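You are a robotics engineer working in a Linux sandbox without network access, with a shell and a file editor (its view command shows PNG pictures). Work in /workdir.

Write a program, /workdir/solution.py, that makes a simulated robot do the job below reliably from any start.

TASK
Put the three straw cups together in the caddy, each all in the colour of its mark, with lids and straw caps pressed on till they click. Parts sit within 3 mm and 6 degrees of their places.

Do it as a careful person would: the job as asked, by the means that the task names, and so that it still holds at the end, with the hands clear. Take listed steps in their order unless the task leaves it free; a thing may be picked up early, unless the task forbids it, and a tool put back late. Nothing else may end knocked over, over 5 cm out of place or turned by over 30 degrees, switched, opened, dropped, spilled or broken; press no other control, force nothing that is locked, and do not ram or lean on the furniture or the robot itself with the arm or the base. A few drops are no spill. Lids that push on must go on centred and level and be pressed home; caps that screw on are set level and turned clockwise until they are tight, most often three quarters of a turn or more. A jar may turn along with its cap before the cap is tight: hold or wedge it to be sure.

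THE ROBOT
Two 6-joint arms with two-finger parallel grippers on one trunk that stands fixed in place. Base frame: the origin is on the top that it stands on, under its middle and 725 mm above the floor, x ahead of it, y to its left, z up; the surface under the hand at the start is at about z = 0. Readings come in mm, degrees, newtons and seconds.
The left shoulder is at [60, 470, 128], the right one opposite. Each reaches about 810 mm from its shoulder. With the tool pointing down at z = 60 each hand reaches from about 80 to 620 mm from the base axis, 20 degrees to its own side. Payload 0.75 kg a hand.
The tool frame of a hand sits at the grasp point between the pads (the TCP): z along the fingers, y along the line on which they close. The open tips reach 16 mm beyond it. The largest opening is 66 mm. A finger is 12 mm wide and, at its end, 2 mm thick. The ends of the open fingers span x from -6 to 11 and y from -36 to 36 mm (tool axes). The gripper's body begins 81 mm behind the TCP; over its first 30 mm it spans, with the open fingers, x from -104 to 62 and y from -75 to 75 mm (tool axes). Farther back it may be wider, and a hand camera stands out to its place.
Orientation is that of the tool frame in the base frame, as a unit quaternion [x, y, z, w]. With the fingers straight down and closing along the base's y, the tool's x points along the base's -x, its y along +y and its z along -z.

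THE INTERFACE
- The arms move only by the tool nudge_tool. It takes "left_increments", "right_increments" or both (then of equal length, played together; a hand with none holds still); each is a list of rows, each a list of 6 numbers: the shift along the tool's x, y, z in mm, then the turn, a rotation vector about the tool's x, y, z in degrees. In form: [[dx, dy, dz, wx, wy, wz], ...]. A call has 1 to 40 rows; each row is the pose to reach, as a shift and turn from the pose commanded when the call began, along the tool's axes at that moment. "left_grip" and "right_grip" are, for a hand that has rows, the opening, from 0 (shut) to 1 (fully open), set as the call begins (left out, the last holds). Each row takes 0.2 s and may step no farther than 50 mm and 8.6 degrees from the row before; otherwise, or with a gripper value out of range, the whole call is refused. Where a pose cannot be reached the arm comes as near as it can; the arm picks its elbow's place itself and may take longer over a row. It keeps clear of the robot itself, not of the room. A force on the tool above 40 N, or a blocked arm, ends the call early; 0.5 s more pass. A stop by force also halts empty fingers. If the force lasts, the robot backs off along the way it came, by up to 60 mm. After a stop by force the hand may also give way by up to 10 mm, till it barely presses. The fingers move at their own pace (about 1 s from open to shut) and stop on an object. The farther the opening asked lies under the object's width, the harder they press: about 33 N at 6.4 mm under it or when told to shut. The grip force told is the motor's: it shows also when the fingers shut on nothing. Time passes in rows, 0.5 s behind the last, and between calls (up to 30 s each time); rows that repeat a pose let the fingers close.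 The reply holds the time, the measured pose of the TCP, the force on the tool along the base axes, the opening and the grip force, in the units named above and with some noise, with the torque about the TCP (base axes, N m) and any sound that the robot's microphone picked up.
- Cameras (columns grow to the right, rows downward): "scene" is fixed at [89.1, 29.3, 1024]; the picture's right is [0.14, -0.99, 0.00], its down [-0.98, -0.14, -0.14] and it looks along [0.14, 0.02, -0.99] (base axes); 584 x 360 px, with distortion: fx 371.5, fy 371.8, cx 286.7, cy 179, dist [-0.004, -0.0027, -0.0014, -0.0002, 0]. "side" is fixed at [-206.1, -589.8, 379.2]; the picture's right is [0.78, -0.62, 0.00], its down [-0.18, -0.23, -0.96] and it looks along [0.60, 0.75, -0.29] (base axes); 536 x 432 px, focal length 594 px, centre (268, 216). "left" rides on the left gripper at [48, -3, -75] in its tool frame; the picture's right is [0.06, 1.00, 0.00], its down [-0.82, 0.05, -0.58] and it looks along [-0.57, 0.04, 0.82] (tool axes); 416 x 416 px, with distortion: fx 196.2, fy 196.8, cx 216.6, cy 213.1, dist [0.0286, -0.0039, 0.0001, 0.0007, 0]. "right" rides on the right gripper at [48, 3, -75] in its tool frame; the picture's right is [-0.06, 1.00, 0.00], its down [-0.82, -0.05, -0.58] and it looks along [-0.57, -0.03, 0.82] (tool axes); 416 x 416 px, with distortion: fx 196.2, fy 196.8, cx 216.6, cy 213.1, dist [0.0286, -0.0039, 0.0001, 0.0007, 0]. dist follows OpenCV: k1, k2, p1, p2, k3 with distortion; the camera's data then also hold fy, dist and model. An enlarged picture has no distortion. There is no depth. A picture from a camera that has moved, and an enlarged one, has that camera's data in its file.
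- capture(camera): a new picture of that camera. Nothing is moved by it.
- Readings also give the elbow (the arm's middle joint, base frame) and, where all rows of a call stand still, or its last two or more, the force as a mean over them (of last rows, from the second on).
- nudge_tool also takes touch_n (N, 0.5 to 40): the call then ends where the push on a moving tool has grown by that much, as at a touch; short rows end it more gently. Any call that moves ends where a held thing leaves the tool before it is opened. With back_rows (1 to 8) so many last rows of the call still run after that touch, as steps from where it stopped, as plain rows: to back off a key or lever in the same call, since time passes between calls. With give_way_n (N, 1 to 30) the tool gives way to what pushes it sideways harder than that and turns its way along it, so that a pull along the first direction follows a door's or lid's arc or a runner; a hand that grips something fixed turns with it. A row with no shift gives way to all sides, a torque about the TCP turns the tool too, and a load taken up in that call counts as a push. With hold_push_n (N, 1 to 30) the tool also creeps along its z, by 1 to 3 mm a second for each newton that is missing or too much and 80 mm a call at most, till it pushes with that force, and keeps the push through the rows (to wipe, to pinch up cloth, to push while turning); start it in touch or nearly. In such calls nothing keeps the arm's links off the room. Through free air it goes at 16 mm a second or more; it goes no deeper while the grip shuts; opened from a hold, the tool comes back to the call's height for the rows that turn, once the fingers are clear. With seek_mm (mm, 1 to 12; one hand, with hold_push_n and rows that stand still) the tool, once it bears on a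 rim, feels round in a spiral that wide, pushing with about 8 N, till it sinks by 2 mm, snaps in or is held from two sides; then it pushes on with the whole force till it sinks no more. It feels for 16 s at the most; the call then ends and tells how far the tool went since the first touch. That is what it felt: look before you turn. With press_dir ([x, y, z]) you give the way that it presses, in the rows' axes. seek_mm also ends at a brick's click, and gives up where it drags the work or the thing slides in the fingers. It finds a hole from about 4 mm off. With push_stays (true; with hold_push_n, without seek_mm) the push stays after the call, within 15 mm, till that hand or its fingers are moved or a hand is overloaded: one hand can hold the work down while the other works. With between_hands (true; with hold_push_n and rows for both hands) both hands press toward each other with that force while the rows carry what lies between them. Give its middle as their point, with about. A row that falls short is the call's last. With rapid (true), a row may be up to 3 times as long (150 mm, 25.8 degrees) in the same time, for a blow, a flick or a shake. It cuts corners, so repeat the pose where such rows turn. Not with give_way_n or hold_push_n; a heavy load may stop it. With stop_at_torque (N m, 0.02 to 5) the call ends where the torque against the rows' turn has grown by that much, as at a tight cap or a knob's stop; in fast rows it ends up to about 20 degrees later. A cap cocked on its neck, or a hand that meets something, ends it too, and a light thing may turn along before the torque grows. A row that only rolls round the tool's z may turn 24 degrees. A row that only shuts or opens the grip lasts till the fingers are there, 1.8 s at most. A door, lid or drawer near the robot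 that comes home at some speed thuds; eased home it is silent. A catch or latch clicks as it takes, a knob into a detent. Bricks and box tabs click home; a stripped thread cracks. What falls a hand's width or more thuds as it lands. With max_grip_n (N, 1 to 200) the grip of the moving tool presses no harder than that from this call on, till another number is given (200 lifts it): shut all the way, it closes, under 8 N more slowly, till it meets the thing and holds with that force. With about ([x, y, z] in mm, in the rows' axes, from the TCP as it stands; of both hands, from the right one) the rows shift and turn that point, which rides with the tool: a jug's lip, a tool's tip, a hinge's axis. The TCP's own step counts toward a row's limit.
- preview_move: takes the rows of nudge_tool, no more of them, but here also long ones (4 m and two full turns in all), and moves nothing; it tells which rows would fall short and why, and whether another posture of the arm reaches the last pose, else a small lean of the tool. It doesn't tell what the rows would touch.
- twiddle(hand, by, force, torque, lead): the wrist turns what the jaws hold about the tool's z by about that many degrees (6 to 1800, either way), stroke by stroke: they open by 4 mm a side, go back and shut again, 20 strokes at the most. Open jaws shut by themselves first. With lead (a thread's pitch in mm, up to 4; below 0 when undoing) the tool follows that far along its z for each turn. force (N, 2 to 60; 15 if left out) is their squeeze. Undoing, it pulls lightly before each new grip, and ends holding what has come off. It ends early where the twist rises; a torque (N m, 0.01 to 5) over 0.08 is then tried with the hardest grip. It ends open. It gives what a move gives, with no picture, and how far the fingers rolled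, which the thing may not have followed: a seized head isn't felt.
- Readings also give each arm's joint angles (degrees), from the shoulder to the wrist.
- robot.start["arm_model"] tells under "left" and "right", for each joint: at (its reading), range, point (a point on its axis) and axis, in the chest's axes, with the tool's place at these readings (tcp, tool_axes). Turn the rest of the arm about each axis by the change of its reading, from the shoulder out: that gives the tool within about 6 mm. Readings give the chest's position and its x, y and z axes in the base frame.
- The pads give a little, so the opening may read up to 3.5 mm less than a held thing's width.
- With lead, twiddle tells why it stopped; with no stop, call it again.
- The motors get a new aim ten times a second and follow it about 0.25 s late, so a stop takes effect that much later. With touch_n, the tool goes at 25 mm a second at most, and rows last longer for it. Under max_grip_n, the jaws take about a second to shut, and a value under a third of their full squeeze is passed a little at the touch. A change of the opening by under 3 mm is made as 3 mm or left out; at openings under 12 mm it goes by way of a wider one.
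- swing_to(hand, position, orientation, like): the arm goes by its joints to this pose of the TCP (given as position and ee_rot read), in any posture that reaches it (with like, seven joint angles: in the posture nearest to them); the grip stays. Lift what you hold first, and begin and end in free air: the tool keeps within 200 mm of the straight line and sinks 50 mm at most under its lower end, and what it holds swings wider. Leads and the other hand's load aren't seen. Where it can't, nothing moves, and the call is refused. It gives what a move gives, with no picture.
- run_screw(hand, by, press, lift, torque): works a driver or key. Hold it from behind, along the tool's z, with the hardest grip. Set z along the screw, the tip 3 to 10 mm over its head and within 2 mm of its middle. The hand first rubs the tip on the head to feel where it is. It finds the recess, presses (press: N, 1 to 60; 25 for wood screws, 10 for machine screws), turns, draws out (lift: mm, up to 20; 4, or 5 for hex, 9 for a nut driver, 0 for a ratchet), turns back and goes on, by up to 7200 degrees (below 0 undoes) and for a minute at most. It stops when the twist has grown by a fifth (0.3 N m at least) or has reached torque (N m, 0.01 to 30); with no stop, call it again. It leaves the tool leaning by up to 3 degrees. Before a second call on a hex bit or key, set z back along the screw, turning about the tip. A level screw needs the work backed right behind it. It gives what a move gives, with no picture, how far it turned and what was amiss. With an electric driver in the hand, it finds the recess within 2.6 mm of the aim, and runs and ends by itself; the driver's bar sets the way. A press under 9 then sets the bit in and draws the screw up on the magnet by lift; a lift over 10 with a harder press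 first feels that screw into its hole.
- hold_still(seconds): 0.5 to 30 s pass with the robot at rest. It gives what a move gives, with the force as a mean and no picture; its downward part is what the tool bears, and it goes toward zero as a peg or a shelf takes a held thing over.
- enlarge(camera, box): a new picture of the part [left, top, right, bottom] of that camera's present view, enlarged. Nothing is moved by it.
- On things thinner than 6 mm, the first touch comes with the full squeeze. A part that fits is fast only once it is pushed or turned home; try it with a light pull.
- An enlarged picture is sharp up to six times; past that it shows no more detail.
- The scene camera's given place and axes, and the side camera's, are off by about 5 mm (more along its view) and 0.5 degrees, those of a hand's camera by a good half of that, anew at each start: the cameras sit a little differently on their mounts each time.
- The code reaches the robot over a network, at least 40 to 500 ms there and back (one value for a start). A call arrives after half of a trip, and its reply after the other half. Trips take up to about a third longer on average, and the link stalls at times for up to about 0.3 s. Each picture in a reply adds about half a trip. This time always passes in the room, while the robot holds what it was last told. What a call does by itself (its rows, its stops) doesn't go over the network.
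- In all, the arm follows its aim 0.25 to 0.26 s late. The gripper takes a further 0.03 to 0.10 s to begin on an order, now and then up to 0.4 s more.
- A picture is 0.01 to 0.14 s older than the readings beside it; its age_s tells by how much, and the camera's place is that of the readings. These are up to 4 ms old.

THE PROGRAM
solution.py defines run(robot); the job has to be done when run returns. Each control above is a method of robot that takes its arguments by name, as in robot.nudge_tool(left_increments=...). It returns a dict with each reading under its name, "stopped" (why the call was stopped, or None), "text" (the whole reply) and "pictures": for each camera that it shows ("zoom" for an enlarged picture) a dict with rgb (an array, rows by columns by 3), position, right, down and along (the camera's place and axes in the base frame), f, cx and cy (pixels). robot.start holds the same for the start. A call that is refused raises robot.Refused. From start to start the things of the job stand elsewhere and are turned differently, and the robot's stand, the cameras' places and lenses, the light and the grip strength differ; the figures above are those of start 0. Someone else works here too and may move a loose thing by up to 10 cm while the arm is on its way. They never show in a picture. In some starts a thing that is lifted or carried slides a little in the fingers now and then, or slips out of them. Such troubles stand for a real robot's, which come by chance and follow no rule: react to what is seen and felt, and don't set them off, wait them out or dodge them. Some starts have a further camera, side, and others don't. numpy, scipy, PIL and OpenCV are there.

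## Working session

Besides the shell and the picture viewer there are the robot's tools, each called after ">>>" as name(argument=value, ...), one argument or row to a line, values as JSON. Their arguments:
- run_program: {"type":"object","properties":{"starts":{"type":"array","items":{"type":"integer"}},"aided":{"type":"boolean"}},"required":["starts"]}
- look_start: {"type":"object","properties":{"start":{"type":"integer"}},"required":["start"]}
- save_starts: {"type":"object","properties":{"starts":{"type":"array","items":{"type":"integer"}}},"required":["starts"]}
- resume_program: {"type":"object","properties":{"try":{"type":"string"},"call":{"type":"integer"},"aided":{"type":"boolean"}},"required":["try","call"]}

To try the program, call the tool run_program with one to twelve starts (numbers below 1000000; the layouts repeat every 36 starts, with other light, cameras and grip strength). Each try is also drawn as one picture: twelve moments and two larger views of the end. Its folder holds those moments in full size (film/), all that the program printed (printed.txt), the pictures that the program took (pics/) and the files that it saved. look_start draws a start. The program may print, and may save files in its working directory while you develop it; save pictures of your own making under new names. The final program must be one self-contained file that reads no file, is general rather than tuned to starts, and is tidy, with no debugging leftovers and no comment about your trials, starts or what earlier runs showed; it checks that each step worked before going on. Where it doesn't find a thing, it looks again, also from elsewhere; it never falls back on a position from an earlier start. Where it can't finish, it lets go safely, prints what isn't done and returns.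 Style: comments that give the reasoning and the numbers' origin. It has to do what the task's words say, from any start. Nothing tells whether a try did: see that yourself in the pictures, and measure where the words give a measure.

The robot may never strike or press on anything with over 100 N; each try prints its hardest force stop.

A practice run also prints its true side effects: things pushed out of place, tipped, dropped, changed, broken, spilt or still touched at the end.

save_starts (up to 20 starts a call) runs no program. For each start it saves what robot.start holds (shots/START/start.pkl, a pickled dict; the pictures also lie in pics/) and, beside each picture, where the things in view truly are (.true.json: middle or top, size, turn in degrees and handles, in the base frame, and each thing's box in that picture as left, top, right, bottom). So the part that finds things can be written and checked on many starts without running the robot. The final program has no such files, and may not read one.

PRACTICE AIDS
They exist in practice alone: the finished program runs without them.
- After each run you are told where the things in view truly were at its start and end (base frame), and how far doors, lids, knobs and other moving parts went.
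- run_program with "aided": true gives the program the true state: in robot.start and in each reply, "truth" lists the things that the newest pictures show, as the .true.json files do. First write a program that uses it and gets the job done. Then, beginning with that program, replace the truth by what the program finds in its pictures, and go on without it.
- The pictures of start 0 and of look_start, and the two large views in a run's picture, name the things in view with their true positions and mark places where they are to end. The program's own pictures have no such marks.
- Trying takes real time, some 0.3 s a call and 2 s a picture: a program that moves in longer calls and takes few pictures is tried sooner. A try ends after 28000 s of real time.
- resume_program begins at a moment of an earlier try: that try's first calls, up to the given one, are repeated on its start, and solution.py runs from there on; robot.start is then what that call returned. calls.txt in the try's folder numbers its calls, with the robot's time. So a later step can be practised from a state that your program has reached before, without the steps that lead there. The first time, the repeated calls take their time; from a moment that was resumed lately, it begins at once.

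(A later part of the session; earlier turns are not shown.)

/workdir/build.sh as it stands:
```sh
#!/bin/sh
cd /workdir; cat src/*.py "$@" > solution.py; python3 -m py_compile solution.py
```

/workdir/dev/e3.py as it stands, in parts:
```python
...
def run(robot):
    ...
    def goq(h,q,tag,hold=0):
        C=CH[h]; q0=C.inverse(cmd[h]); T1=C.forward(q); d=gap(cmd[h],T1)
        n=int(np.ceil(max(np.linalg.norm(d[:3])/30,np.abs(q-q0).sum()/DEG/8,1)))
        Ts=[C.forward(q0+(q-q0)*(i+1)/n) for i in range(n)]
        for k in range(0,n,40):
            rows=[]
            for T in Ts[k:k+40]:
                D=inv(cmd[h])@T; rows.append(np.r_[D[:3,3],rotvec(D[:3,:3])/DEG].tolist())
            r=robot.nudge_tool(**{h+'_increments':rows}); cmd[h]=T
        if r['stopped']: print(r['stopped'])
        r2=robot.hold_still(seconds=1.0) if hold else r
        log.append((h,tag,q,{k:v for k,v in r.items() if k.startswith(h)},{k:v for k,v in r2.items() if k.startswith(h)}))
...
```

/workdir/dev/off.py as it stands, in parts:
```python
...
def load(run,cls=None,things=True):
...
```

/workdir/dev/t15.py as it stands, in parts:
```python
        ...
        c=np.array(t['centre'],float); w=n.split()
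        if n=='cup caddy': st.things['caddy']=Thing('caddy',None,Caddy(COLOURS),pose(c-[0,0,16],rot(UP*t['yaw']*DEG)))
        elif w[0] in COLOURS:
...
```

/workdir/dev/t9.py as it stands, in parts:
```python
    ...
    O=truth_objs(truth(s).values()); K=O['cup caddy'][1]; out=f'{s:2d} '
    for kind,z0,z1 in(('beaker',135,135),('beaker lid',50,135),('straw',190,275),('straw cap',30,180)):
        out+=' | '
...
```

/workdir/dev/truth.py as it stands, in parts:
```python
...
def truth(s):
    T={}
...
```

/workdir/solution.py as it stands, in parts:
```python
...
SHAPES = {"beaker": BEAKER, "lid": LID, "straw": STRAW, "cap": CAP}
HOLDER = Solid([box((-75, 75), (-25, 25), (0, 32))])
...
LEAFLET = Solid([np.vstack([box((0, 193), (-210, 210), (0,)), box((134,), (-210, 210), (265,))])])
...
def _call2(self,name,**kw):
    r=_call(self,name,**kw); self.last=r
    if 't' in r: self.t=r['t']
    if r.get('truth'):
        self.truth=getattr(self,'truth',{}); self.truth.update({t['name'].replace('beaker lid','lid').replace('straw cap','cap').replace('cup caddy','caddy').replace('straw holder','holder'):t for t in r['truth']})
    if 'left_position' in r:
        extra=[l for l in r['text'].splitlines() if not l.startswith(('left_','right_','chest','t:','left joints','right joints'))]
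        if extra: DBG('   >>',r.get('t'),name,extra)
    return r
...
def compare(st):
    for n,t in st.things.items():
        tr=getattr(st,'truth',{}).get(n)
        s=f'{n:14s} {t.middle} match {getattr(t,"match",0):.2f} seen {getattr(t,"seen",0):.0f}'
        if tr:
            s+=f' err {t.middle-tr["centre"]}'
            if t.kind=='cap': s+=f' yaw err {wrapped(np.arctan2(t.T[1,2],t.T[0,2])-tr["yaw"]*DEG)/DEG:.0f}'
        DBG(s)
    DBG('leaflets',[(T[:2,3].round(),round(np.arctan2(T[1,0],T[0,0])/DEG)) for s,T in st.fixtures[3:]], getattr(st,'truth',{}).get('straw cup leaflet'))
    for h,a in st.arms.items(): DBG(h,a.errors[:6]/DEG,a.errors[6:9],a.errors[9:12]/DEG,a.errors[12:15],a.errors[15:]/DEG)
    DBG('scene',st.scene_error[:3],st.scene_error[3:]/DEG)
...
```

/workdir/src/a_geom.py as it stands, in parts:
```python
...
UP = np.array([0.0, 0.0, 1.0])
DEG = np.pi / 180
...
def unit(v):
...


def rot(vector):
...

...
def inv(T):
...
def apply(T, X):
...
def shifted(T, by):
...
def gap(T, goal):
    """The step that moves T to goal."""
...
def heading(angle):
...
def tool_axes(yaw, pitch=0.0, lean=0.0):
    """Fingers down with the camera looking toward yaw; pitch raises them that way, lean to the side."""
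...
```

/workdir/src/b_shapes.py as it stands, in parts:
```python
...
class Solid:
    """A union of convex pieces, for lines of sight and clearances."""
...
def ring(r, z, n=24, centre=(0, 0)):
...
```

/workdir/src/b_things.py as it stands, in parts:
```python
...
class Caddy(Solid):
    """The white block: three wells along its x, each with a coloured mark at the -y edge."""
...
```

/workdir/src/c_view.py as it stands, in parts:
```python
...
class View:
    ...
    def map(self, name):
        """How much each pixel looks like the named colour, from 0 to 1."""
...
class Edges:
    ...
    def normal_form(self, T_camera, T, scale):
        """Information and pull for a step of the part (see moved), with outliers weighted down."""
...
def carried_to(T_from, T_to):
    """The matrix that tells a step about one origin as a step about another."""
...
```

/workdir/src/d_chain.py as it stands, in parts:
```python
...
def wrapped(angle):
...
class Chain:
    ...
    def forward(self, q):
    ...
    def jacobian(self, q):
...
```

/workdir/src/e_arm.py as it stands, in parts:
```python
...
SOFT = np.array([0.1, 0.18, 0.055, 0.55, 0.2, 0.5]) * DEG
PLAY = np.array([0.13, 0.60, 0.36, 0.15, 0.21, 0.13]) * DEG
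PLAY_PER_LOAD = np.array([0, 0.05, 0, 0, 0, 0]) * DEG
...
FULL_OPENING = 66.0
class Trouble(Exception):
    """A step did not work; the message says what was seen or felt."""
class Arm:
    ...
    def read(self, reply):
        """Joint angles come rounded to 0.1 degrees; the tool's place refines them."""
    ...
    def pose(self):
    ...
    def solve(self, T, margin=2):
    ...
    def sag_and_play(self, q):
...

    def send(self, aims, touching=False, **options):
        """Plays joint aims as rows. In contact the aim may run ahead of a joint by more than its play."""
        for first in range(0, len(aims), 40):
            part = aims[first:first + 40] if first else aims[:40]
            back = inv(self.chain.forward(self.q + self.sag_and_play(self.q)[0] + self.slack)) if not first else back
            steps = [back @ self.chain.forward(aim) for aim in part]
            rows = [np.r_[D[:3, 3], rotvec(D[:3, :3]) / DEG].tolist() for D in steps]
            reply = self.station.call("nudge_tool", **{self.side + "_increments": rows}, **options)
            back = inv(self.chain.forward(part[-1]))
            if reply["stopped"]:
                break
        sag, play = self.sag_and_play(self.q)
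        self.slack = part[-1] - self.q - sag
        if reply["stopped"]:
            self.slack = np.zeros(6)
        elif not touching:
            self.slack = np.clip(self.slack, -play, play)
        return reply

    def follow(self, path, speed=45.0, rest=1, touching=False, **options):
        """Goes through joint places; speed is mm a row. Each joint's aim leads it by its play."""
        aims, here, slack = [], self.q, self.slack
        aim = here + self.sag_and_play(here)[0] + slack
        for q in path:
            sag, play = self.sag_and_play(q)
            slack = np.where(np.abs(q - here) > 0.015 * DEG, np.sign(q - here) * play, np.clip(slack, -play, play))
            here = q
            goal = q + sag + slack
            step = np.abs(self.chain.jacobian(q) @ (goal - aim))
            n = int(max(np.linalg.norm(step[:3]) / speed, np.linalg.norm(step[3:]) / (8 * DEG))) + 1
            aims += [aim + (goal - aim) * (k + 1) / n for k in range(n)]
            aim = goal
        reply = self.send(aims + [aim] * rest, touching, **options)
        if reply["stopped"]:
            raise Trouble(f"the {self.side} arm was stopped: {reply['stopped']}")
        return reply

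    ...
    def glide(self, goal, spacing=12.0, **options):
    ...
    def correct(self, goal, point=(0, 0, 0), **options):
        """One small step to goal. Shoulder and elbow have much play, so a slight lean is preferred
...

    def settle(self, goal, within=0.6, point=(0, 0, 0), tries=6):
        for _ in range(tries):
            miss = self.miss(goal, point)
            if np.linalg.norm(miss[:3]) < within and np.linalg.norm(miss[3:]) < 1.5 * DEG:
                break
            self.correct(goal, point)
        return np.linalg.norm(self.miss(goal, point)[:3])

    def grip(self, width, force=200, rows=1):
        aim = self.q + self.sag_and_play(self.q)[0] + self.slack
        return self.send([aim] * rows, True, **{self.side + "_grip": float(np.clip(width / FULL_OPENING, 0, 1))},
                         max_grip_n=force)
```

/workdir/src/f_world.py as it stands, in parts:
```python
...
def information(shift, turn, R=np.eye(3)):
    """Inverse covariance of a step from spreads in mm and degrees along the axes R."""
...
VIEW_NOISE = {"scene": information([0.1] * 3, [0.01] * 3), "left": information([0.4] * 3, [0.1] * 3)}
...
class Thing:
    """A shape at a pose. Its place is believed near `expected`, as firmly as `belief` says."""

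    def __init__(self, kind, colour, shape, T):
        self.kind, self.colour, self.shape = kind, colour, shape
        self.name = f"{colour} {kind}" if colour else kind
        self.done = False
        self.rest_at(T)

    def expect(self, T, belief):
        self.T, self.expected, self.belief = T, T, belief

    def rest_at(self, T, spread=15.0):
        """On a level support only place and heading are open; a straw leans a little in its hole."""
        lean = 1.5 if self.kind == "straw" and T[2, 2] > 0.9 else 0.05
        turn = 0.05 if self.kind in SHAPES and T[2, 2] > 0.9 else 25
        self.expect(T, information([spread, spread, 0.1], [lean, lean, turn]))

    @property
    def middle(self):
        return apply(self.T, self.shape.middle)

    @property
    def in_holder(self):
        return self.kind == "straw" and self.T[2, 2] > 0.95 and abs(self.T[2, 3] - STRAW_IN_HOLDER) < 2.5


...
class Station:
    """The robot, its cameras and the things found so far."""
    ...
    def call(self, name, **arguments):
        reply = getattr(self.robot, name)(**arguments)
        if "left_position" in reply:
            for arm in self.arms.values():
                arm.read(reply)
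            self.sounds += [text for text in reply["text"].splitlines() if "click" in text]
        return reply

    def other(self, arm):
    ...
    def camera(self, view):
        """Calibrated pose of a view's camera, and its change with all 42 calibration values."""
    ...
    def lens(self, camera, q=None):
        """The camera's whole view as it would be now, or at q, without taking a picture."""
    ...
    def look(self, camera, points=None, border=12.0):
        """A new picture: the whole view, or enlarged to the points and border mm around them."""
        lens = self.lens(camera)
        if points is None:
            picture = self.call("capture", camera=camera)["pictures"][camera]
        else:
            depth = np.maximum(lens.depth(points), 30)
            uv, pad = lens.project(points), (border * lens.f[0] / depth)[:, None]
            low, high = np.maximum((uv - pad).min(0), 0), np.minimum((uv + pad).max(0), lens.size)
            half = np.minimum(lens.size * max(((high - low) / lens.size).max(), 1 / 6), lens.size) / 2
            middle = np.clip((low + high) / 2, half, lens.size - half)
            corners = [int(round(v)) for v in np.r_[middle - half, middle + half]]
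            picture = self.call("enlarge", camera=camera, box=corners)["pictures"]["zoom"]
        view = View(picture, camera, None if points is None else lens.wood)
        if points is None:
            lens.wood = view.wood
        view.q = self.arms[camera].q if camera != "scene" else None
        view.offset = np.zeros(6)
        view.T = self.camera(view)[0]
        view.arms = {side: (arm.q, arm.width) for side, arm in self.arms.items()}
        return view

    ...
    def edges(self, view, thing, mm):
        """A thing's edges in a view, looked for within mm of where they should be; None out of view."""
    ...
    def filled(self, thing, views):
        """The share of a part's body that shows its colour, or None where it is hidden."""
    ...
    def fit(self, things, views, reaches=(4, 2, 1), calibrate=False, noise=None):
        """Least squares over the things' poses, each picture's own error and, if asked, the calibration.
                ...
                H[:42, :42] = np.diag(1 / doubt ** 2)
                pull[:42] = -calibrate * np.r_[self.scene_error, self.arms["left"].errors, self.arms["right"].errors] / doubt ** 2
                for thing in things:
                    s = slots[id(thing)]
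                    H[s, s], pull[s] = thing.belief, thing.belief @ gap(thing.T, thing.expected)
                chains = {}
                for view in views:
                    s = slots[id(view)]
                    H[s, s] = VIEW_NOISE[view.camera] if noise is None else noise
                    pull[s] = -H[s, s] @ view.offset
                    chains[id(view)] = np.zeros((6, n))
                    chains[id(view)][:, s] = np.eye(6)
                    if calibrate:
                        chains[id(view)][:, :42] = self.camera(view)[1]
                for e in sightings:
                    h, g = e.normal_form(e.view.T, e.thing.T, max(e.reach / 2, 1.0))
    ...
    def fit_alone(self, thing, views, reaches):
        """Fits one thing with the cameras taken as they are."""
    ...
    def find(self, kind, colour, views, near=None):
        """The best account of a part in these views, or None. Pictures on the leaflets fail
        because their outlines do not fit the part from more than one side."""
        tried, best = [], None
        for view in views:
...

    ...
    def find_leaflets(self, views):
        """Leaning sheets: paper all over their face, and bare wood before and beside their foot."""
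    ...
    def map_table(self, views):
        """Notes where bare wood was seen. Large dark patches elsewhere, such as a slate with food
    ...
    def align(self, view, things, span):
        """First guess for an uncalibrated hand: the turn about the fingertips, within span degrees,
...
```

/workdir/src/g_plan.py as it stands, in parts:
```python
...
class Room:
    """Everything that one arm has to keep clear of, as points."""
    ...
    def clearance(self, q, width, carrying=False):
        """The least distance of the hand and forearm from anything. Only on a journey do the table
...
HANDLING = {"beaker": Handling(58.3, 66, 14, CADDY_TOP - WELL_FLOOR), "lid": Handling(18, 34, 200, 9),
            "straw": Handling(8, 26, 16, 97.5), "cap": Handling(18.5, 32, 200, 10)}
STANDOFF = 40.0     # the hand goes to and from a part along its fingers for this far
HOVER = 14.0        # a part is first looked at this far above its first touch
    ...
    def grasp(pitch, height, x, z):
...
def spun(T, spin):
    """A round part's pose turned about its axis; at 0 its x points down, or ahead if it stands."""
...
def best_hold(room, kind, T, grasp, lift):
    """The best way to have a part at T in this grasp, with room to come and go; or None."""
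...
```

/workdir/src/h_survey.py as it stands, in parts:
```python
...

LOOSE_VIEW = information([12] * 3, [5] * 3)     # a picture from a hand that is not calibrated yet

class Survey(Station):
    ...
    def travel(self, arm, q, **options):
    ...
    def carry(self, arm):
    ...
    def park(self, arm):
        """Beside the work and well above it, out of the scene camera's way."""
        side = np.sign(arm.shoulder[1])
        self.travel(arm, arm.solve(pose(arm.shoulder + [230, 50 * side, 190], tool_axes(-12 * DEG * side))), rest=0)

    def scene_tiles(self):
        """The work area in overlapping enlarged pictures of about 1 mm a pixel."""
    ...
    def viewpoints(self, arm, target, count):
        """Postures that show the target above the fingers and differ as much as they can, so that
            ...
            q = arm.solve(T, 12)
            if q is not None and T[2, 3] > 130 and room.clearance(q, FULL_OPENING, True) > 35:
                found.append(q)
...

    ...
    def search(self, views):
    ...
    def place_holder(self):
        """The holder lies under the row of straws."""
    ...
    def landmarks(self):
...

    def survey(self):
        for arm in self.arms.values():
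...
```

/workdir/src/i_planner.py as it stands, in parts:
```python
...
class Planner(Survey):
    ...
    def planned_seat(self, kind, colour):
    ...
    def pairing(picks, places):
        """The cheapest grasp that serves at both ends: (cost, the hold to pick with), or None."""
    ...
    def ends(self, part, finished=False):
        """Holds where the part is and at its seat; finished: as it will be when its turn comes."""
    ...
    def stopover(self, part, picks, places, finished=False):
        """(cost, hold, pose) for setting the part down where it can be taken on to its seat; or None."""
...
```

```bash
cd /workdir && python3 - <<'EOF'
def sub(f,a,b,cnt=1):
    s=open(f).read(); assert a in s,(f,a); open(f,'w').write(s.replace(a,b,cnt))
s=open('src/h_survey.py').read()
a=s.index('    def survey(self):')
s=s[:a]+'''    def calibrate(self, arm, views):
        """Adds views of the caddy and the parts around it from many postures, and fits the arm to them."""
        marks, caddy, good = self.landmarks(), self.things["caddy"], 0
        for q in self.viewpoints(arm, caddy.middle, 8):
            try:
                self.travel(arm, q, rest=3)
            except Trouble:
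                continue
            view = self.look(arm.side)
            self.align(view, marks, 7 if good < 2 else 3)
            kept = [(t.T, t.expected, t.belief) for t in marks]
            for t in marks:
                t.expect(t.T, information([0.5] * 3, [0.1] * 3))
            self.fit(marks, [view], (10, 5, 2.5), noise=LOOSE_VIEW)
            DBG('view', arm.side, round(caddy.match, 2), view.offset[:3], view.offset[3:] / DEG)
            for t, (T, expected, belief) in zip(marks, kept):
                t.T, t.expected, t.belief = T, expected, belief
            if caddy.match > 0.5:
                views.append(view)
                good += 1
                if good in (1, 2, 4):
                    self.fit(marks, views, (2,), calibrate=True)
        self.park(arm)
        return good

    def survey(self):
        self.floor = SURVEY_FLOOR
        for arm in self.arms.values():
            self.park(arm)
        whole, tiles = self.look("scene"), self.scene_tiles()
        found = [c for c in map(self.find_caddy, tiles + [whole]) if c]
        if not found:
            raise Trouble("the caddy was not found")
        caddy = self.things["caddy"] = max(found, key=lambda c: c.seen)
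        caddy.rest_at(pose(caddy.T[:3, 3] * [1, 1, 0], rot(UP * np.arctan2(caddy.T[1, 0], caddy.T[0, 0]))))
        self.fit([caddy], tiles, (6, 3, 1.5), calibrate=True)
        self.search(tiles)
        own = list(self.fixtures)
        self.fixtures = own + self.find_leaflets([whole])
        views = list(tiles)
        for arm in self.arms.values():
            self.calibrate(arm, views)
        self.fit(self.landmarks(), views, (2,), calibrate=True)
        whole.T = self.camera(whole)[0]
        wide = [whole] + views[len(tiles):]
        self.fixtures = own
        self.fixtures = own + self.find_leaflets(wide)
        for t in self.landmarks():
            if t.match < 0.4 and t is not caddy:
                del self.things[t.name]
        self.search(views)
        self.fit(self.landmarks(), views, (1.5, 1), calibrate=True)
        self.place_holder()
        self.fixtures += self.map_table(wide)
        self.floor = 0.0
        return views
'''
s=s.replace('''LOOSE_VIEW =''','''SURVEY_FLOOR = 140.0    # with the usual clearance on top, a hand passes over any straw that was overlooked
LOOSE_VIEW =''')
s=s.replace("q is not None and T[2, 3] > 130 and room","q is not None and room")
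s=s.replace('''        self.travel(arm, arm.solve(pose(arm.shoulder + [230, 50 * side, 190], tool_axes(-12 * DEG * side))), rest=0)
''','''        self.travel(arm, arm.solve(pose(arm.shoulder + [230, 50 * side, 190], tool_axes(-12 * DEG * side))), rest=0)
''')
open('src/h_survey.py','w').write(s)

sub('src/f_world.py','''    def rest_at(self, T, spread=15.0):
        """On a level support only place and heading are open; a straw leans a little in its hole."""
        lean = 1.5 if self.kind == "straw" and T[2, 2] > 0.9 else 0.05
        turn = 0.05 if self.kind in SHAPES and T[2, 2] > 0.9 else 25
        self.expect(T, information([spread, spread, 0.1], [lean, lean, turn]))
''','''    def rest_at(self, T, rise=0.1, lean=0.05):
        """On a support mainly place and heading are open; a straw leans a little in its hole."""
        lean = max(lean, 1.5) if self.kind == "straw" and T[2, 2] > 0.9 else lean
        turn = lean if self.kind in SHAPES and T[2, 2] > 0.9 else 25
        self.expect(T, information([15, 15, rise], [lean, lean, turn]))
''')
sub('src/f_world.py','''    @property
    def in_holder''','''    @property
    def corners(self):
        return apply(self.T, self.shape.corners)

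    @property
    def in_holder''')
sub('src/f_world.py','H[s, s] = VIEW_NOISE[view.camera] if noise is None else noise','H[s, s] = view.noise if noise is None else noise')
sub('src/f_world.py','''        view.offset = np.zeros(6)
''','''        view.offset, view.noise = np.zeros(6), VIEW_NOISE[camera]
''')

s=open('src/e_arm.py').read()
s=s.replace('''        self.slack = part[-1] - self.q - sag
        if reply["stopped"]:
            self.slack = np.zeros(6)
        elif not touching:
            self.slack = np.clip(self.slack, -play, play)
        return reply
''','''        self.lead = -sag if reply["stopped"] else part[-1] - self.q - sag      # a stop resets the aim
        self.slack = self.lead if touching or reply["stopped"] else np.clip(self.lead, -play, play)
        return reply
''')
s=s.replace('''            part = aims[first:first + 40] if first else aims[:40]
            back = inv(self.chain.forward(self.q + self.sag_and_play(self.q)[0] + self.slack)) if not first else back
''','''            part = aims[first:first + 40]
''').replace('''        for first in range(0, len(aims), 40):
''','''        back = inv(self.chain.forward(self.aim))
        for first in range(0, len(aims), 40):
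''').replace('''        aim = here + self.sag_and_play(here)[0] + slack
''','''        aim = self.aim
''').replace('''        aim = self.q + self.sag_and_play(self.q)[0] + self.slack
        return self.send([aim] * rows,''','''        return self.send([self.aim] * rows,''').replace('''    def send(self''','''    @property
    def aim(self):
        return self.q + self.sag_and_play(self.q)[0] + self.slack

    def send(self''')
s=s.replace('''    def settle(self, goal, within=0.6, point=(0, 0, 0), tries=6):
        for _ in range(tries):
            miss = self.miss(goal, point)
            if np.linalg.norm(miss[:3]) < within and np.linalg.norm(miss[3:]) < 1.5 * DEG:
                break
            self.correct(goal, point)
        return np.linalg.norm(self.miss(goal, point)[:3])
''','''    def settle(self, goal, within=0.6, point=(0, 0, 0), tries=6):
        """Corrects till the point is within so many mm sideways, and 0.8 mm in height."""
        for _ in range(tries):
            miss = self.miss(goal, point)
            DBG('      settle', miss[:3], miss[3:] / DEG)
            if np.hypot(*miss[:2]) < within and abs(miss[2]) < 0.8 and np.linalg.norm(miss[3:]) < 1.5 * DEG:
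                break
            self.correct(goal, point)

    def push(self, q, point, newtons, lean=np.zeros(6)):
        """Aims beyond q by as much as each joint gives under a force straight down on the point.
        Aiming lower along a line instead would push sideways by half as much again."""
        T = self.chain.forward(q)
        torque = (carried_to(T, T @ pose(point)) @ self.chain.jacobian(q))[2] * -newtons / 1000
        sag, play = self.sag_and_play(q)
        aim, start = q + sag + GIVE * torque + play * np.tanh(torque / 0.3) + lean, self.aim
        return self.send([start + (aim - start) * min(k / 3, 1) for k in range(1, 6)], True)
''')
s=s.replace('''PLAY = np''','''GIVE = np.array([0.14, 0.17, 0.07, 0.85, 0.45, 1.0]) * DEG      # the same under a push on the fingers
PLAY = np''')
open('src/e_arm.py','w').write(s)
EOF
cat > src/j_hands.py <<'EOF'


# ---------------------------------------------------------------- handling one part

HELPER_VIEW = information([1.5] * 3, [0.3] * 3)     # so that the working hand's camera sets the frame


class Hands(Planner):
    """Picks, sets down and fits parts, by eye."""

    def seat(self, part):
        """Where the part belongs on its base as that was last seen."""
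        base = self.base(part)
        if part.kind == "beaker":
            return self.planned_seat(part.kind, part.colour)
        if part.kind == "straw":        # upright through the bore
            return pose(apply(base.T, 15 * UP) + UP * (SEATS["straw"] - 15))
        return base.T @ pose(UP * SEATS[part.kind])

    def mouth(self, part):
        """Points around the opening that takes the part."""
        seat, entry = self.seat(part), HANDLING[part.kind].entry
        radius, depth = {"beaker": (50, 5), "lid": (30, 35), "straw": (30, 20), "cap": (8, 30)}[part.kind]
        return apply(seat, np.vstack([ring(radius, entry, 8), ring(radius, entry - depth, 8)]))

    def journey(self, arm, goal, **options):
        """Travels to a pose; the other arm is parked first if it is in the way."""
        q = arm.solve(goal, 0.5)
        if q is None:
            raise Trouble(f"the {arm.side} arm cannot reach there")
        self.park(self.other(arm))
        self.travel(arm, q, **options)

    def shows(self, thing, views):
        return thing.match > 0.4 and (thing.kind == "caddy" or (self.filled(thing, views) or 1) > 0.5)

    def sight(self, part, views, reaches=(6, 3, 1.5)):
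        """Refits a resting part; False if it is not where it was."""
        before = part.T
        part.rest_at(before, 1.0, 0.3)
        self.fit([part], views, reaches)
        DBG('    sight', part.name, round(part.match, 2), self.filled(part, views), part.T[:3, 3] - before[:3, 3])
        if not self.shows(part, views):
            part.T = before
            return False
        return True

    # ---- picking

    def pick(self, part, hold):
        arm, how = hold.arm, HANDLING[part.kind]

        def tool(back=0.0):
            return spun(part.T, hold.spin) @ hold.grasp @ pose(-back * UP)

        def check(reaches):
            if not self.sight(part, [self.look(arm.side, part.corners, 14)], reaches):
                raise Trouble(f"the {part.name} is not where it was")

        self.journey(arm, tool(STANDOFF), rest=3, **{arm.side + "_grip": how.opening / FULL_OPENING})
        check((8, 4, 2, 1.2))
        arm.settle(tool(STANDOFF - 12), 1.0)
        arm.glide(tool(3), 6, speed=8)
        arm.settle(tool(), 0.8)
        check((3, 1.5, 1))
        arm.settle(tool(), 0.8, tries=3)
        rise = part.T[:3, 2] if part.in_holder else UP
        lift = self.lift(part)
        arm.grip(0, how.force, 3)
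        arm.held, arm.in_hand = part, inv(hold.grasp)
        DBG('    gripped', arm.width)
        self.feel(arm)
        arm.glide(shifted(arm.pose, rise * lift), 8, speed=12, rest=2)
        self.carry(arm)
        self.in_hand(arm, [self.look(arm.side, part.corners)])

    def feel(self, arm):
        """The pads give, so a held part reads up to 3.5 mm narrower than it is."""
        if not -5.5 < arm.width - HANDLING[arm.held.kind].width < 3:
            raise Trouble(f"the {arm.held.name} is not between the fingers")

    def in_hand(self, arm, views, base=None):
        """Measures how the part sits in the hand, and with it where its base is."""
        part, tool = arm.held, arm.pose
        self.feel(arm)
        self.carry(arm)
        before = part.T

        def expect(T):
            # Flat pads leave it free to slide along them and to swing about the line between them.
            A = carried_to(T, tool @ pose(10 * UP))
            part.expect(T, A.T @ information([3, 0.4, 3], [1.2, 6, 1.2], tool[:3, :3]) @ A)

        expect(before)
        best = self.fit_alone(part, views, (4, 2, 1.2)).match, part.T
        for swing, slide in itertools.product((0, 7, -7, 15, -15, 25, -25, 38, -38), (0, 6, 13)):
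            if best[0] > 0.65:
                break
            swung = tool @ pose(10 * UP, rot([0, swing * DEG, 0])) @ pose(-10 * UP) @ inv(tool) @ before
            expect(shifted(swung, -slide * unit(UP - tool[:3, 1] * tool[2, 1])))
            if self.fit_alone(part, views, (8, 4, 2, 1.2)).match > best[0] + 0.03:
                best = part.match, part.T
        expect(best[1])
        if base:
            base.rest_at(base.T, 1.0, 0.4)
        self.fit([part] + [base] * bool(base), views, (4, 2, 1))
        DBG('    in hand', part.name, round(part.match, 2), round(part.seen), self.filled(part, views),
            gap(before, part.T) / np.r_[1, 1, 1, DEG, DEG, DEG], base and (round(base.match, 2), round(base.seen), gap(base.expected, base.T)[:3]))
        if not self.shows(part, views):
            part.T = before
            raise Trouble(f"the {part.name} was not seen in the hand")
        arm.in_hand = inv(tool) @ part.T
        if base and not self.shows(base, views):
            base.T = base.expected
            raise Trouble(f"the {base.name} is not where it was")

    # ---- fitting

    def watch(self, arm, part):
        """Sends the other hand to where its camera tells most about the part and its base."""
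        helper, things, target = self.other(arm), (part, self.base(part)), self.mouth(part).mean(0)
        room = Room(self, helper)

        def known(camera, q):
            """Information on each thing that an enlarged picture from there would give."""
            view = self.lens(camera, q)
            found = [self.edges(view, thing, 0) for thing in things]
            return [4 * e.normal_form(view.T, e.thing.T, 1)[0] if e else np.zeros((6, 6)) for e in found]

        own, best = known(arm.side, arm.q), (np.inf, None)
        for yaw, rise, pitch, distance in itertools.product(range(0, 360, 15), (12, 28), (15, 45), (210, 290)):
            R = tool_axes(yaw * DEG, pitch * DEG)
            eye = target + distance * (UP * np.sin(rise * DEG) - heading(yaw * DEG) * np.cos(rise * DEG))
            q = helper.solve(pose(eye - R @ self.mounts[helper.side][:3, 3], R), 8)
            if q is None or room.clearance(q, helper.width, True) < 35:
                continue
            doubt = 0.01 * distance / 210
            for thing, first, second in zip(things, own, known(helper.side, q)):
                A = carried_to(thing.T, pose(target))[:3]
                doubt += np.trace(A @ np.linalg.inv(first + second + information([2] * 3, [3] * 3)) @ A.T)
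            if doubt < best[0]:
                best = doubt, q, (yaw, rise, pitch, distance)
        DBG('    watch', best[0], best[2:])
        if best[1] is None:
            return "scene"
        self.travel(helper, best[1], rest=3)
        return helper.side

    def look_twice(self, arm, second, part):
        """The part and the mouth of its base, from the working hand and from another camera."""
        self.call("hold_still", seconds=0.5)
        self.carry(arm)
        points = np.vstack([part.corners, self.mouth(part)])
        views = [self.look(arm.side, points, 8), self.look(second, points, 12)]
        views[1].noise = HELPER_VIEW
        return views

    def offset(self, part, height=0.0):
        """The part against its seat: sideways at that height on the part, upward (mm), and tilt."""
        D = inv(self.seat(part)) @ part.T
        return np.hypot(*apply(D, UP * height)[:2]), D[2, 3], np.arccos(min(D[2, 2], 1))

    def lower(self, arm, tool, heights, tip):
        """Down through these heights over the seat; returns where it was held up, or None."""
        for height in heights:
            arm.correct(tool(height), tip, speed=5)
            miss = arm.miss(tool(height), tip)
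            DBG('      lower', height, miss[:3], miss[3:] / DEG, arm.force)
            self.carry(arm)
            if miss[2] < -2.2:
                arm.slack = arm.lead
                return height - miss[2]
        return None

    def fit_on(self, arm):
        """Brings the held part onto its base."""
        part, base, how = arm.held, self.base(arm.held), HANDLING[arm.held.kind]
        room = Room(self, arm, self.cup(part), other_arm=False)
        hold = best_hold(room, part.kind, self.seat(part), inv(arm.in_hand), how.entry + HOVER)
        if not hold:
            raise Trouble(f"the {part.name} cannot be put on as it is held")

        def tool(height):
            return spun(self.seat(part) @ pose(height * UP), hold.spin) @ inv(arm.in_hand)

        self.journey(arm, tool(how.entry + HOVER))
        second = self.watch(arm, part)
        self.in_hand(arm, self.look_twice(arm, second, part), base)
        within = 0.4 if part.kind in ("straw", "cap") else 0.8
        for _ in range(4):
            tip = arm.in_hand[:3, 3]
            if np.hypot(*arm.miss(tool(how.entry), tip)[:2]) > 3:
                arm.glide(tool(how.entry + HOVER - 3), speed=10)
            arm.settle(tool(how.entry + 3.5), within, tip)
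            self.in_hand(arm, self.look_twice(arm, second, part), base)
            DBG('    offset', self.offset(part))
            if self.offset(part)[0] < within + 0.4:
                break
        tip = arm.in_hand[:3, 3]
        heights = {"beaker": (22, 16, 8, 2, -0.5), "lid": (8, 4), "cap": (10, 7, 4.5),
                   "straw": (97.5, 94.5, 91)}[part.kind]
        stuck = self.lower(arm, tool, heights, tip)
        self.in_hand(arm, self.look_twice(arm, second, part), base)
        DBG('    entered', stuck, self.offset(part))
        if part.kind == "straw":
            stuck = self.lower(arm, tool, (82, 66, 46, 26, 10, 4, 0.5), arm.in_hand[:3, 3] + 40 * arm.in_hand[:3, 2])
            self.in_hand(arm, self.look_twice(arm, second, part), base)
            DBG('    down', stuck, self.offset(part))
        if part.kind in ("lid", "cap"):
            self.press(arm, tool(0))
        self.let_go(arm)
        views = self.look_twice(arm, second, part)
        part.rest_at(part.T, 3, 3)
        base.rest_at(base.T, 1.0, 0.4)
        self.fit([part, base], views, (4, 2, 1))
        DBG('    seated', round(part.match, 2), self.offset(part))
        part.done = True

    def press(self, arm, goal):
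        q, point = arm.solve(goal, 0), apply(arm.in_hand, 15 * UP)
        self.sounds = []
        for newtons in (6, 12, 18, 24, 29):
            reply = arm.push(q, point, newtons)
            miss = arm.miss(goal, point)
            DBG('      press', newtons, miss[:3], miss[3:] / DEG, arm.force, arm.width)
            if self.sounds or reply["stopped"]:
                break
        arm.push(arm.q, point, 0)
        self.carry(arm)
        return bool(self.sounds)

    def let_go(self, arm):
        part = arm.held
        self.carry(arm)
        arm.grip(HANDLING[part.kind].opening, rows=2)
        arm.held = None
        arm.glide(arm.pose @ pose(-STANDOFF * UP), 8, speed=10)

    def set_down(self, arm, T):
        """Puts the held part on the table at T."""
        part = arm.held
        hold = best_hold(Room(self, arm, other_arm=False), part.kind, T, inv(arm.in_hand), 35)
        if not hold:
            raise Trouble(f"the {part.name} cannot be set down as it is held")

        def tool(height):
            return spun(shifted(T, UP * height), hold.spin) @ inv(arm.in_hand)

        self.journey(arm, tool(35))
        arm.glide(tool(6), 8, speed=8)
        self.lower(arm, tool, (2, 0), arm.in_hand[:3, 3])
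        self.let_go(arm)
        part.T = T
        self.sight(part, [self.look(arm.side, part.corners, 14)])
EOF
cat > src/k_job.py <<'EOF'


# ---------------------------------------------------------------- the job

class Job(Hands):
    def bring(self, part):
        picks, places = self.ends(part)
        direct = self.pairing(picks, places)
        if not direct or direct[0] > 3:
            relay = self.stopover(part, picks, places)
            if relay and (not direct or relay[0] + 0.5 < direct[0]):
                DBG('  relay', part.name, relay[0], relay[2][:3, 3])
                self.pick(part, relay[1])
                self.set_down(relay[1].arm, relay[2])
                direct = self.pairing(*self.ends(part))
        if not direct:
            raise Trouble(f"no grasp takes the {part.name} to its place")
        DBG('  bring', part.name, direct[1].arm.side, round(direct[0], 2), round(np.arctan2(direct[1].grasp[0, 2], -direct[1].grasp[2, 2]) / DEG))
        self.pick(part, direct[1])
        self.fit_on(direct[1].arm)
EOF
cat > dev/dbg.py <<'EOF'

import pickle, time, traceback, os
np.set_printoptions(precision=2,suppress=True,linewidth=220,legacy='1.25')
def _fmt(x):
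    if isinstance(x,(float,np.floating)): return f'{x:.2f}'
    if isinstance(x,tuple): return '('+' '.join(map(_fmt,x))+')'
    return str(x)
_out=open('dbg.txt','w')
def DBG(*a): print(*map(_fmt,a),file=_out,flush=True)
LOG=[]
_look=Station.look
def _look2(self,camera,points=None,border=12.0):
    v=_look(self,camera,points,border); v.number=len(LOG)
    v.things={n:t.T.copy() for n,t in self.things.items()}; v.call=self.calls
    d=v.__dict__
    LOG.append(v); _slim()
    return v
def _slim():
    for v in LOG[:-40]:
        if hasattr(v,'rgb') and not hasattr(v,'rgb8') and v.number>60:
            v.rgb8=(v.rgb*255+.5).astype(np.uint8); del v.rgb, v.hsv; v.maps={}
Station.look=_look2
_fit=Station.fit
def _fit2(self,things,views,*a,**k):
    _fit(self,things,views,*a,**k)
    if len(views)<4:
        for v in views: v.fitted={t.name:t.T.copy() for t in things}
        DBG('        views',[v.number for v in views])
Station.fit=_fit2
_call=Station.call
Station.calls=0
def _call2(self,name,**kw):
    r=_call(self,name,**kw); self.calls+=1
    if 't' in r: self.t=r['t']
    if r.get('truth'):
        self.truth=getattr(self,'truth',{}); self.truth.update({t['name'].replace('beaker lid','lid').replace('straw cap','cap').replace('cup caddy','caddy').replace('straw holder','holder'):t for t in r['truth']})
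    if 'left_position' in r:
        extra=[l for l in r['text'].splitlines() if not l.startswith(('left_','right_','chest','t:','left joints','right joints','stops so far'))]
        if extra: DBG('   >>',self.calls,r.get('t'),name,extra)
    return r
Station.call=_call2
def dump(st,name='log.pkl'):
    out=[]
    for v in LOG:
        d={k:x for k,x in v.__dict__.items() if k not in('rgb','hsv','maps')}
        if 'rgb8' not in d: d['rgb8']=(v.rgb*255+.5).astype(np.uint8)
        out.append(d)
    pickle.dump(dict(views=out,start=getattr(st,'start0',st.robot.start),scene=st.scene_error,errors={h:a.errors for h,a in st.arms.items()},things={n:(t.kind,t.colour,t.T,getattr(t.shape,'marks',None)) for n,t in st.things.items()},fix=[T for s,T in st.fixtures if s is LEAFLET],truth=getattr(st,'truth',None)),open(name,'wb'))
def checkpoint(st,tag):
    DBG(f'== {tag} call {st.calls} t {st.t} cpu {time.process_time():.0f} wall {time.time()-_T0:.0f}')
    pickle.dump(dict(start=getattr(st,'start0',st.robot.start),calls=st.calls,scene=st.scene_error,arms={h:(a.errors,a.slack,a.held and a.held.name,a.in_hand) for h,a in st.arms.items()},
        things={n:(t.kind,t.colour,t.T,getattr(t.shape,'marks',None),t.done) for n,t in st.things.items()},fix=[(None if s is LEAFLET else s.clouds,T) for s,T in st.fixtures[3:]],
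        unknown=st.unknown.data,wood={n:l.wood for n,l in st.lenses.items()}),open(f'cp_{st.calls}.pkl','wb'))
def restore(cls,robot,path):
    d=pickle.load(open(path,'rb')); now=robot.start
    class R: start=d['start']
    st=cls(R); st.robot=robot; st.start0=d['start']; st.calls=d['calls']; st.scene_error=d['scene']
    for n,(kind,colour,T,marks,done) in d['things'].items():
        st.things[n]=Thing(kind,colour,Caddy(marks) if kind=='caddy' else HOLDER if kind=='holder' else SHAPES[kind],T); st.things[n].done=done
    for h,a in st.arms.items():
        a.errors,a.slack,held,a.in_hand=d['arms'][h]; a.held=held and st.things[held]
    st.fixtures+=[(LEAFLET if c is None else Solid(c),T) for c,T in d['fix']]; st.unknown=cKDTree(d['unknown'])
    for n,l in st.lenses.items(): l.wood=d['wood'][n]
    st.call('hold_still',seconds=0.5)
    return st
_T0=time.time()
def compare(st):
    for n,t in st.things.items():
        tr=getattr(st,'truth',{}).get(n)
        s=f'{n:14s} {t.middle} match {getattr(t,"match",0):.2f} seen {getattr(t,"seen",0):.0f}'
        if tr:
            s+=f' err {t.middle-tr["centre"]}'
            if t.kind=='cap': s+=f' yaw err {wrapped(np.arctan2(t.T[1,2],t.T[0,2])-tr["yaw"]*DEG)/DEG:.0f}'
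        DBG(s)
    DBG('leaflets',[(T[:2,3].round(),round(np.arctan2(T[1,0],T[0,0])/DEG)) for s,T in st.fixtures[3:]])
    for h,a in st.arms.items(): DBG(h,a.errors[:6]/DEG,a.errors[6:9],a.errors[9:12]/DEG,a.errors[12:15],a.errors[15:]/DEG)
    DBG('scene',st.scene_error[:3],st.scene_error[3:]/DEG)
EOF
cat > dev/e6.py <<'EOF'
def run(robot):
    st=Job(robot)
    try:
        st.survey(); compare(st); checkpoint(st,'survey')
        for kind in SHAPES:
            for c in ('green',):
                st.bring(st.things[f'{c} {kind}']); checkpoint(st,f'{c} {kind}')
        for a in st.arms.values(): st.park(a)
    except Exception: DBG(traceback.format_exc())
    finally: dump(st)
EOF
./build.sh dev/dbg.py dev/e6.py
```

```text
(no output)
```

>>> run_program(
  starts=[9],
  aided=true,
)

```text
start 9: the program ran to its end; ended at 510 s after 220 calls; force stops 0; side effects: cups green tip is still touched; cups green tip does not stay where it was left; picture: runs/011_start9/film.png
truly, at the start (base frame, mm): cup caddy middle [400.0, 87.0, 16.0], turned -95.0 degrees; green beaker middle [260.0, 212.0, 44.0], turned 87.0 degrees; green straw middle [448.0, -189.0, 75.0], turned -8.0 degrees; purple beaker middle [361.0, 297.0, 44.0], turned 74.0 degrees; purple straw middle [349.0, -175.0, 75.0], turned -8.0 degrees; yellow beaker middle [62.0, 106.0, 44.0], turned -163.0 degrees; yellow straw middle [398.0, -182.0, 75.0], turned -8.0 degrees; green beaker lid middle [227.0, -10.0, 11.0], turned -62.0 degrees; green straw cap middle [170.0, -107.0, 9.0], turned -40.0 degrees; purple beaker lid middle [187.0, 82.0, 11.0], turned -96.0 degrees; purple straw cap middle [459.0, -91.0, 9.0], turned -70.0 degrees; yellow beaker lid middle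 [165.0, 340.0, 11.0], turned 169.0 degrees; yellow straw cap middle [254.0, -91.0, 9.0], turned 64.0 degrees; straw cup leaflet middle [573.0, 152.0, 133.0], turned -90.0 degrees; straw holder middle [398.0, -182.0, 16.0], turned -8.0 degrees; sugared toast stick middle [305.0, -295.0, 18.0], turned -95.0 degrees
truly, at the end (base frame, mm): cup caddy middle [400.0, 87.0, 16.0], turned -95.0 degrees; green beaker middle [414.0, 169.0, 54.0], turned 83.0 degrees; green straw middle [414.0, 169.0, 84.0], turned -30.0 degrees; purple beaker middle [361.0, 297.0, 44.0], turned 74.0 degrees; purple straw middle [347.0, -175.0, 75.0], turned -9.0 degrees; yellow beaker middle [62.0, 106.0, 44.0], turned -163.0 degrees; yellow straw middle [397.0, -182.0, 75.0], turned -9.0 degrees; green beaker lid middle [414.0, 169.0, 102.0], turned -68.0 degrees; green straw cap middle [412.0, 173.0, 269.0], turned -116.0 degrees; purple beaker lid middle [187.0, 82.0, 11.0], turned -96.0 degrees; purple straw cap middle [459.0, -91.0, 9.0], turned -70.0 degrees; yellow beaker lid middle [165.0, 340.0, 11.0], turned 169.0 degrees; yellow straw cap middle [254.0, -91.0, 9.0], turned 64.0 degrees; straw cup leaflet middle [573.0, 152.0, 133.0], turned -90.0 degrees; straw holder middle [397.0, -182.0, 16.0], turned -9.0 degrees
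truly, parts that move: red pizza box front wall turns from 90 (shut) to 0 (open) degrees: -0 at the start, -0 to -0 on the way, -0 at the end; red pizza box wall top turns from 90 (shut) to 0 (open) degrees: -0 at the start, -0 to -0 on the way, -0 at the end; red pizza box inner wall turns from 90 (shut) to 0 (open) degrees: 0 at the start, 0 to 0 on the way, 0 at the end; red pizza box left front ear turns from 90 (shut) to 0 (open) degrees: -0 at the start, -0 to -0 on the way, -0 at the end
```

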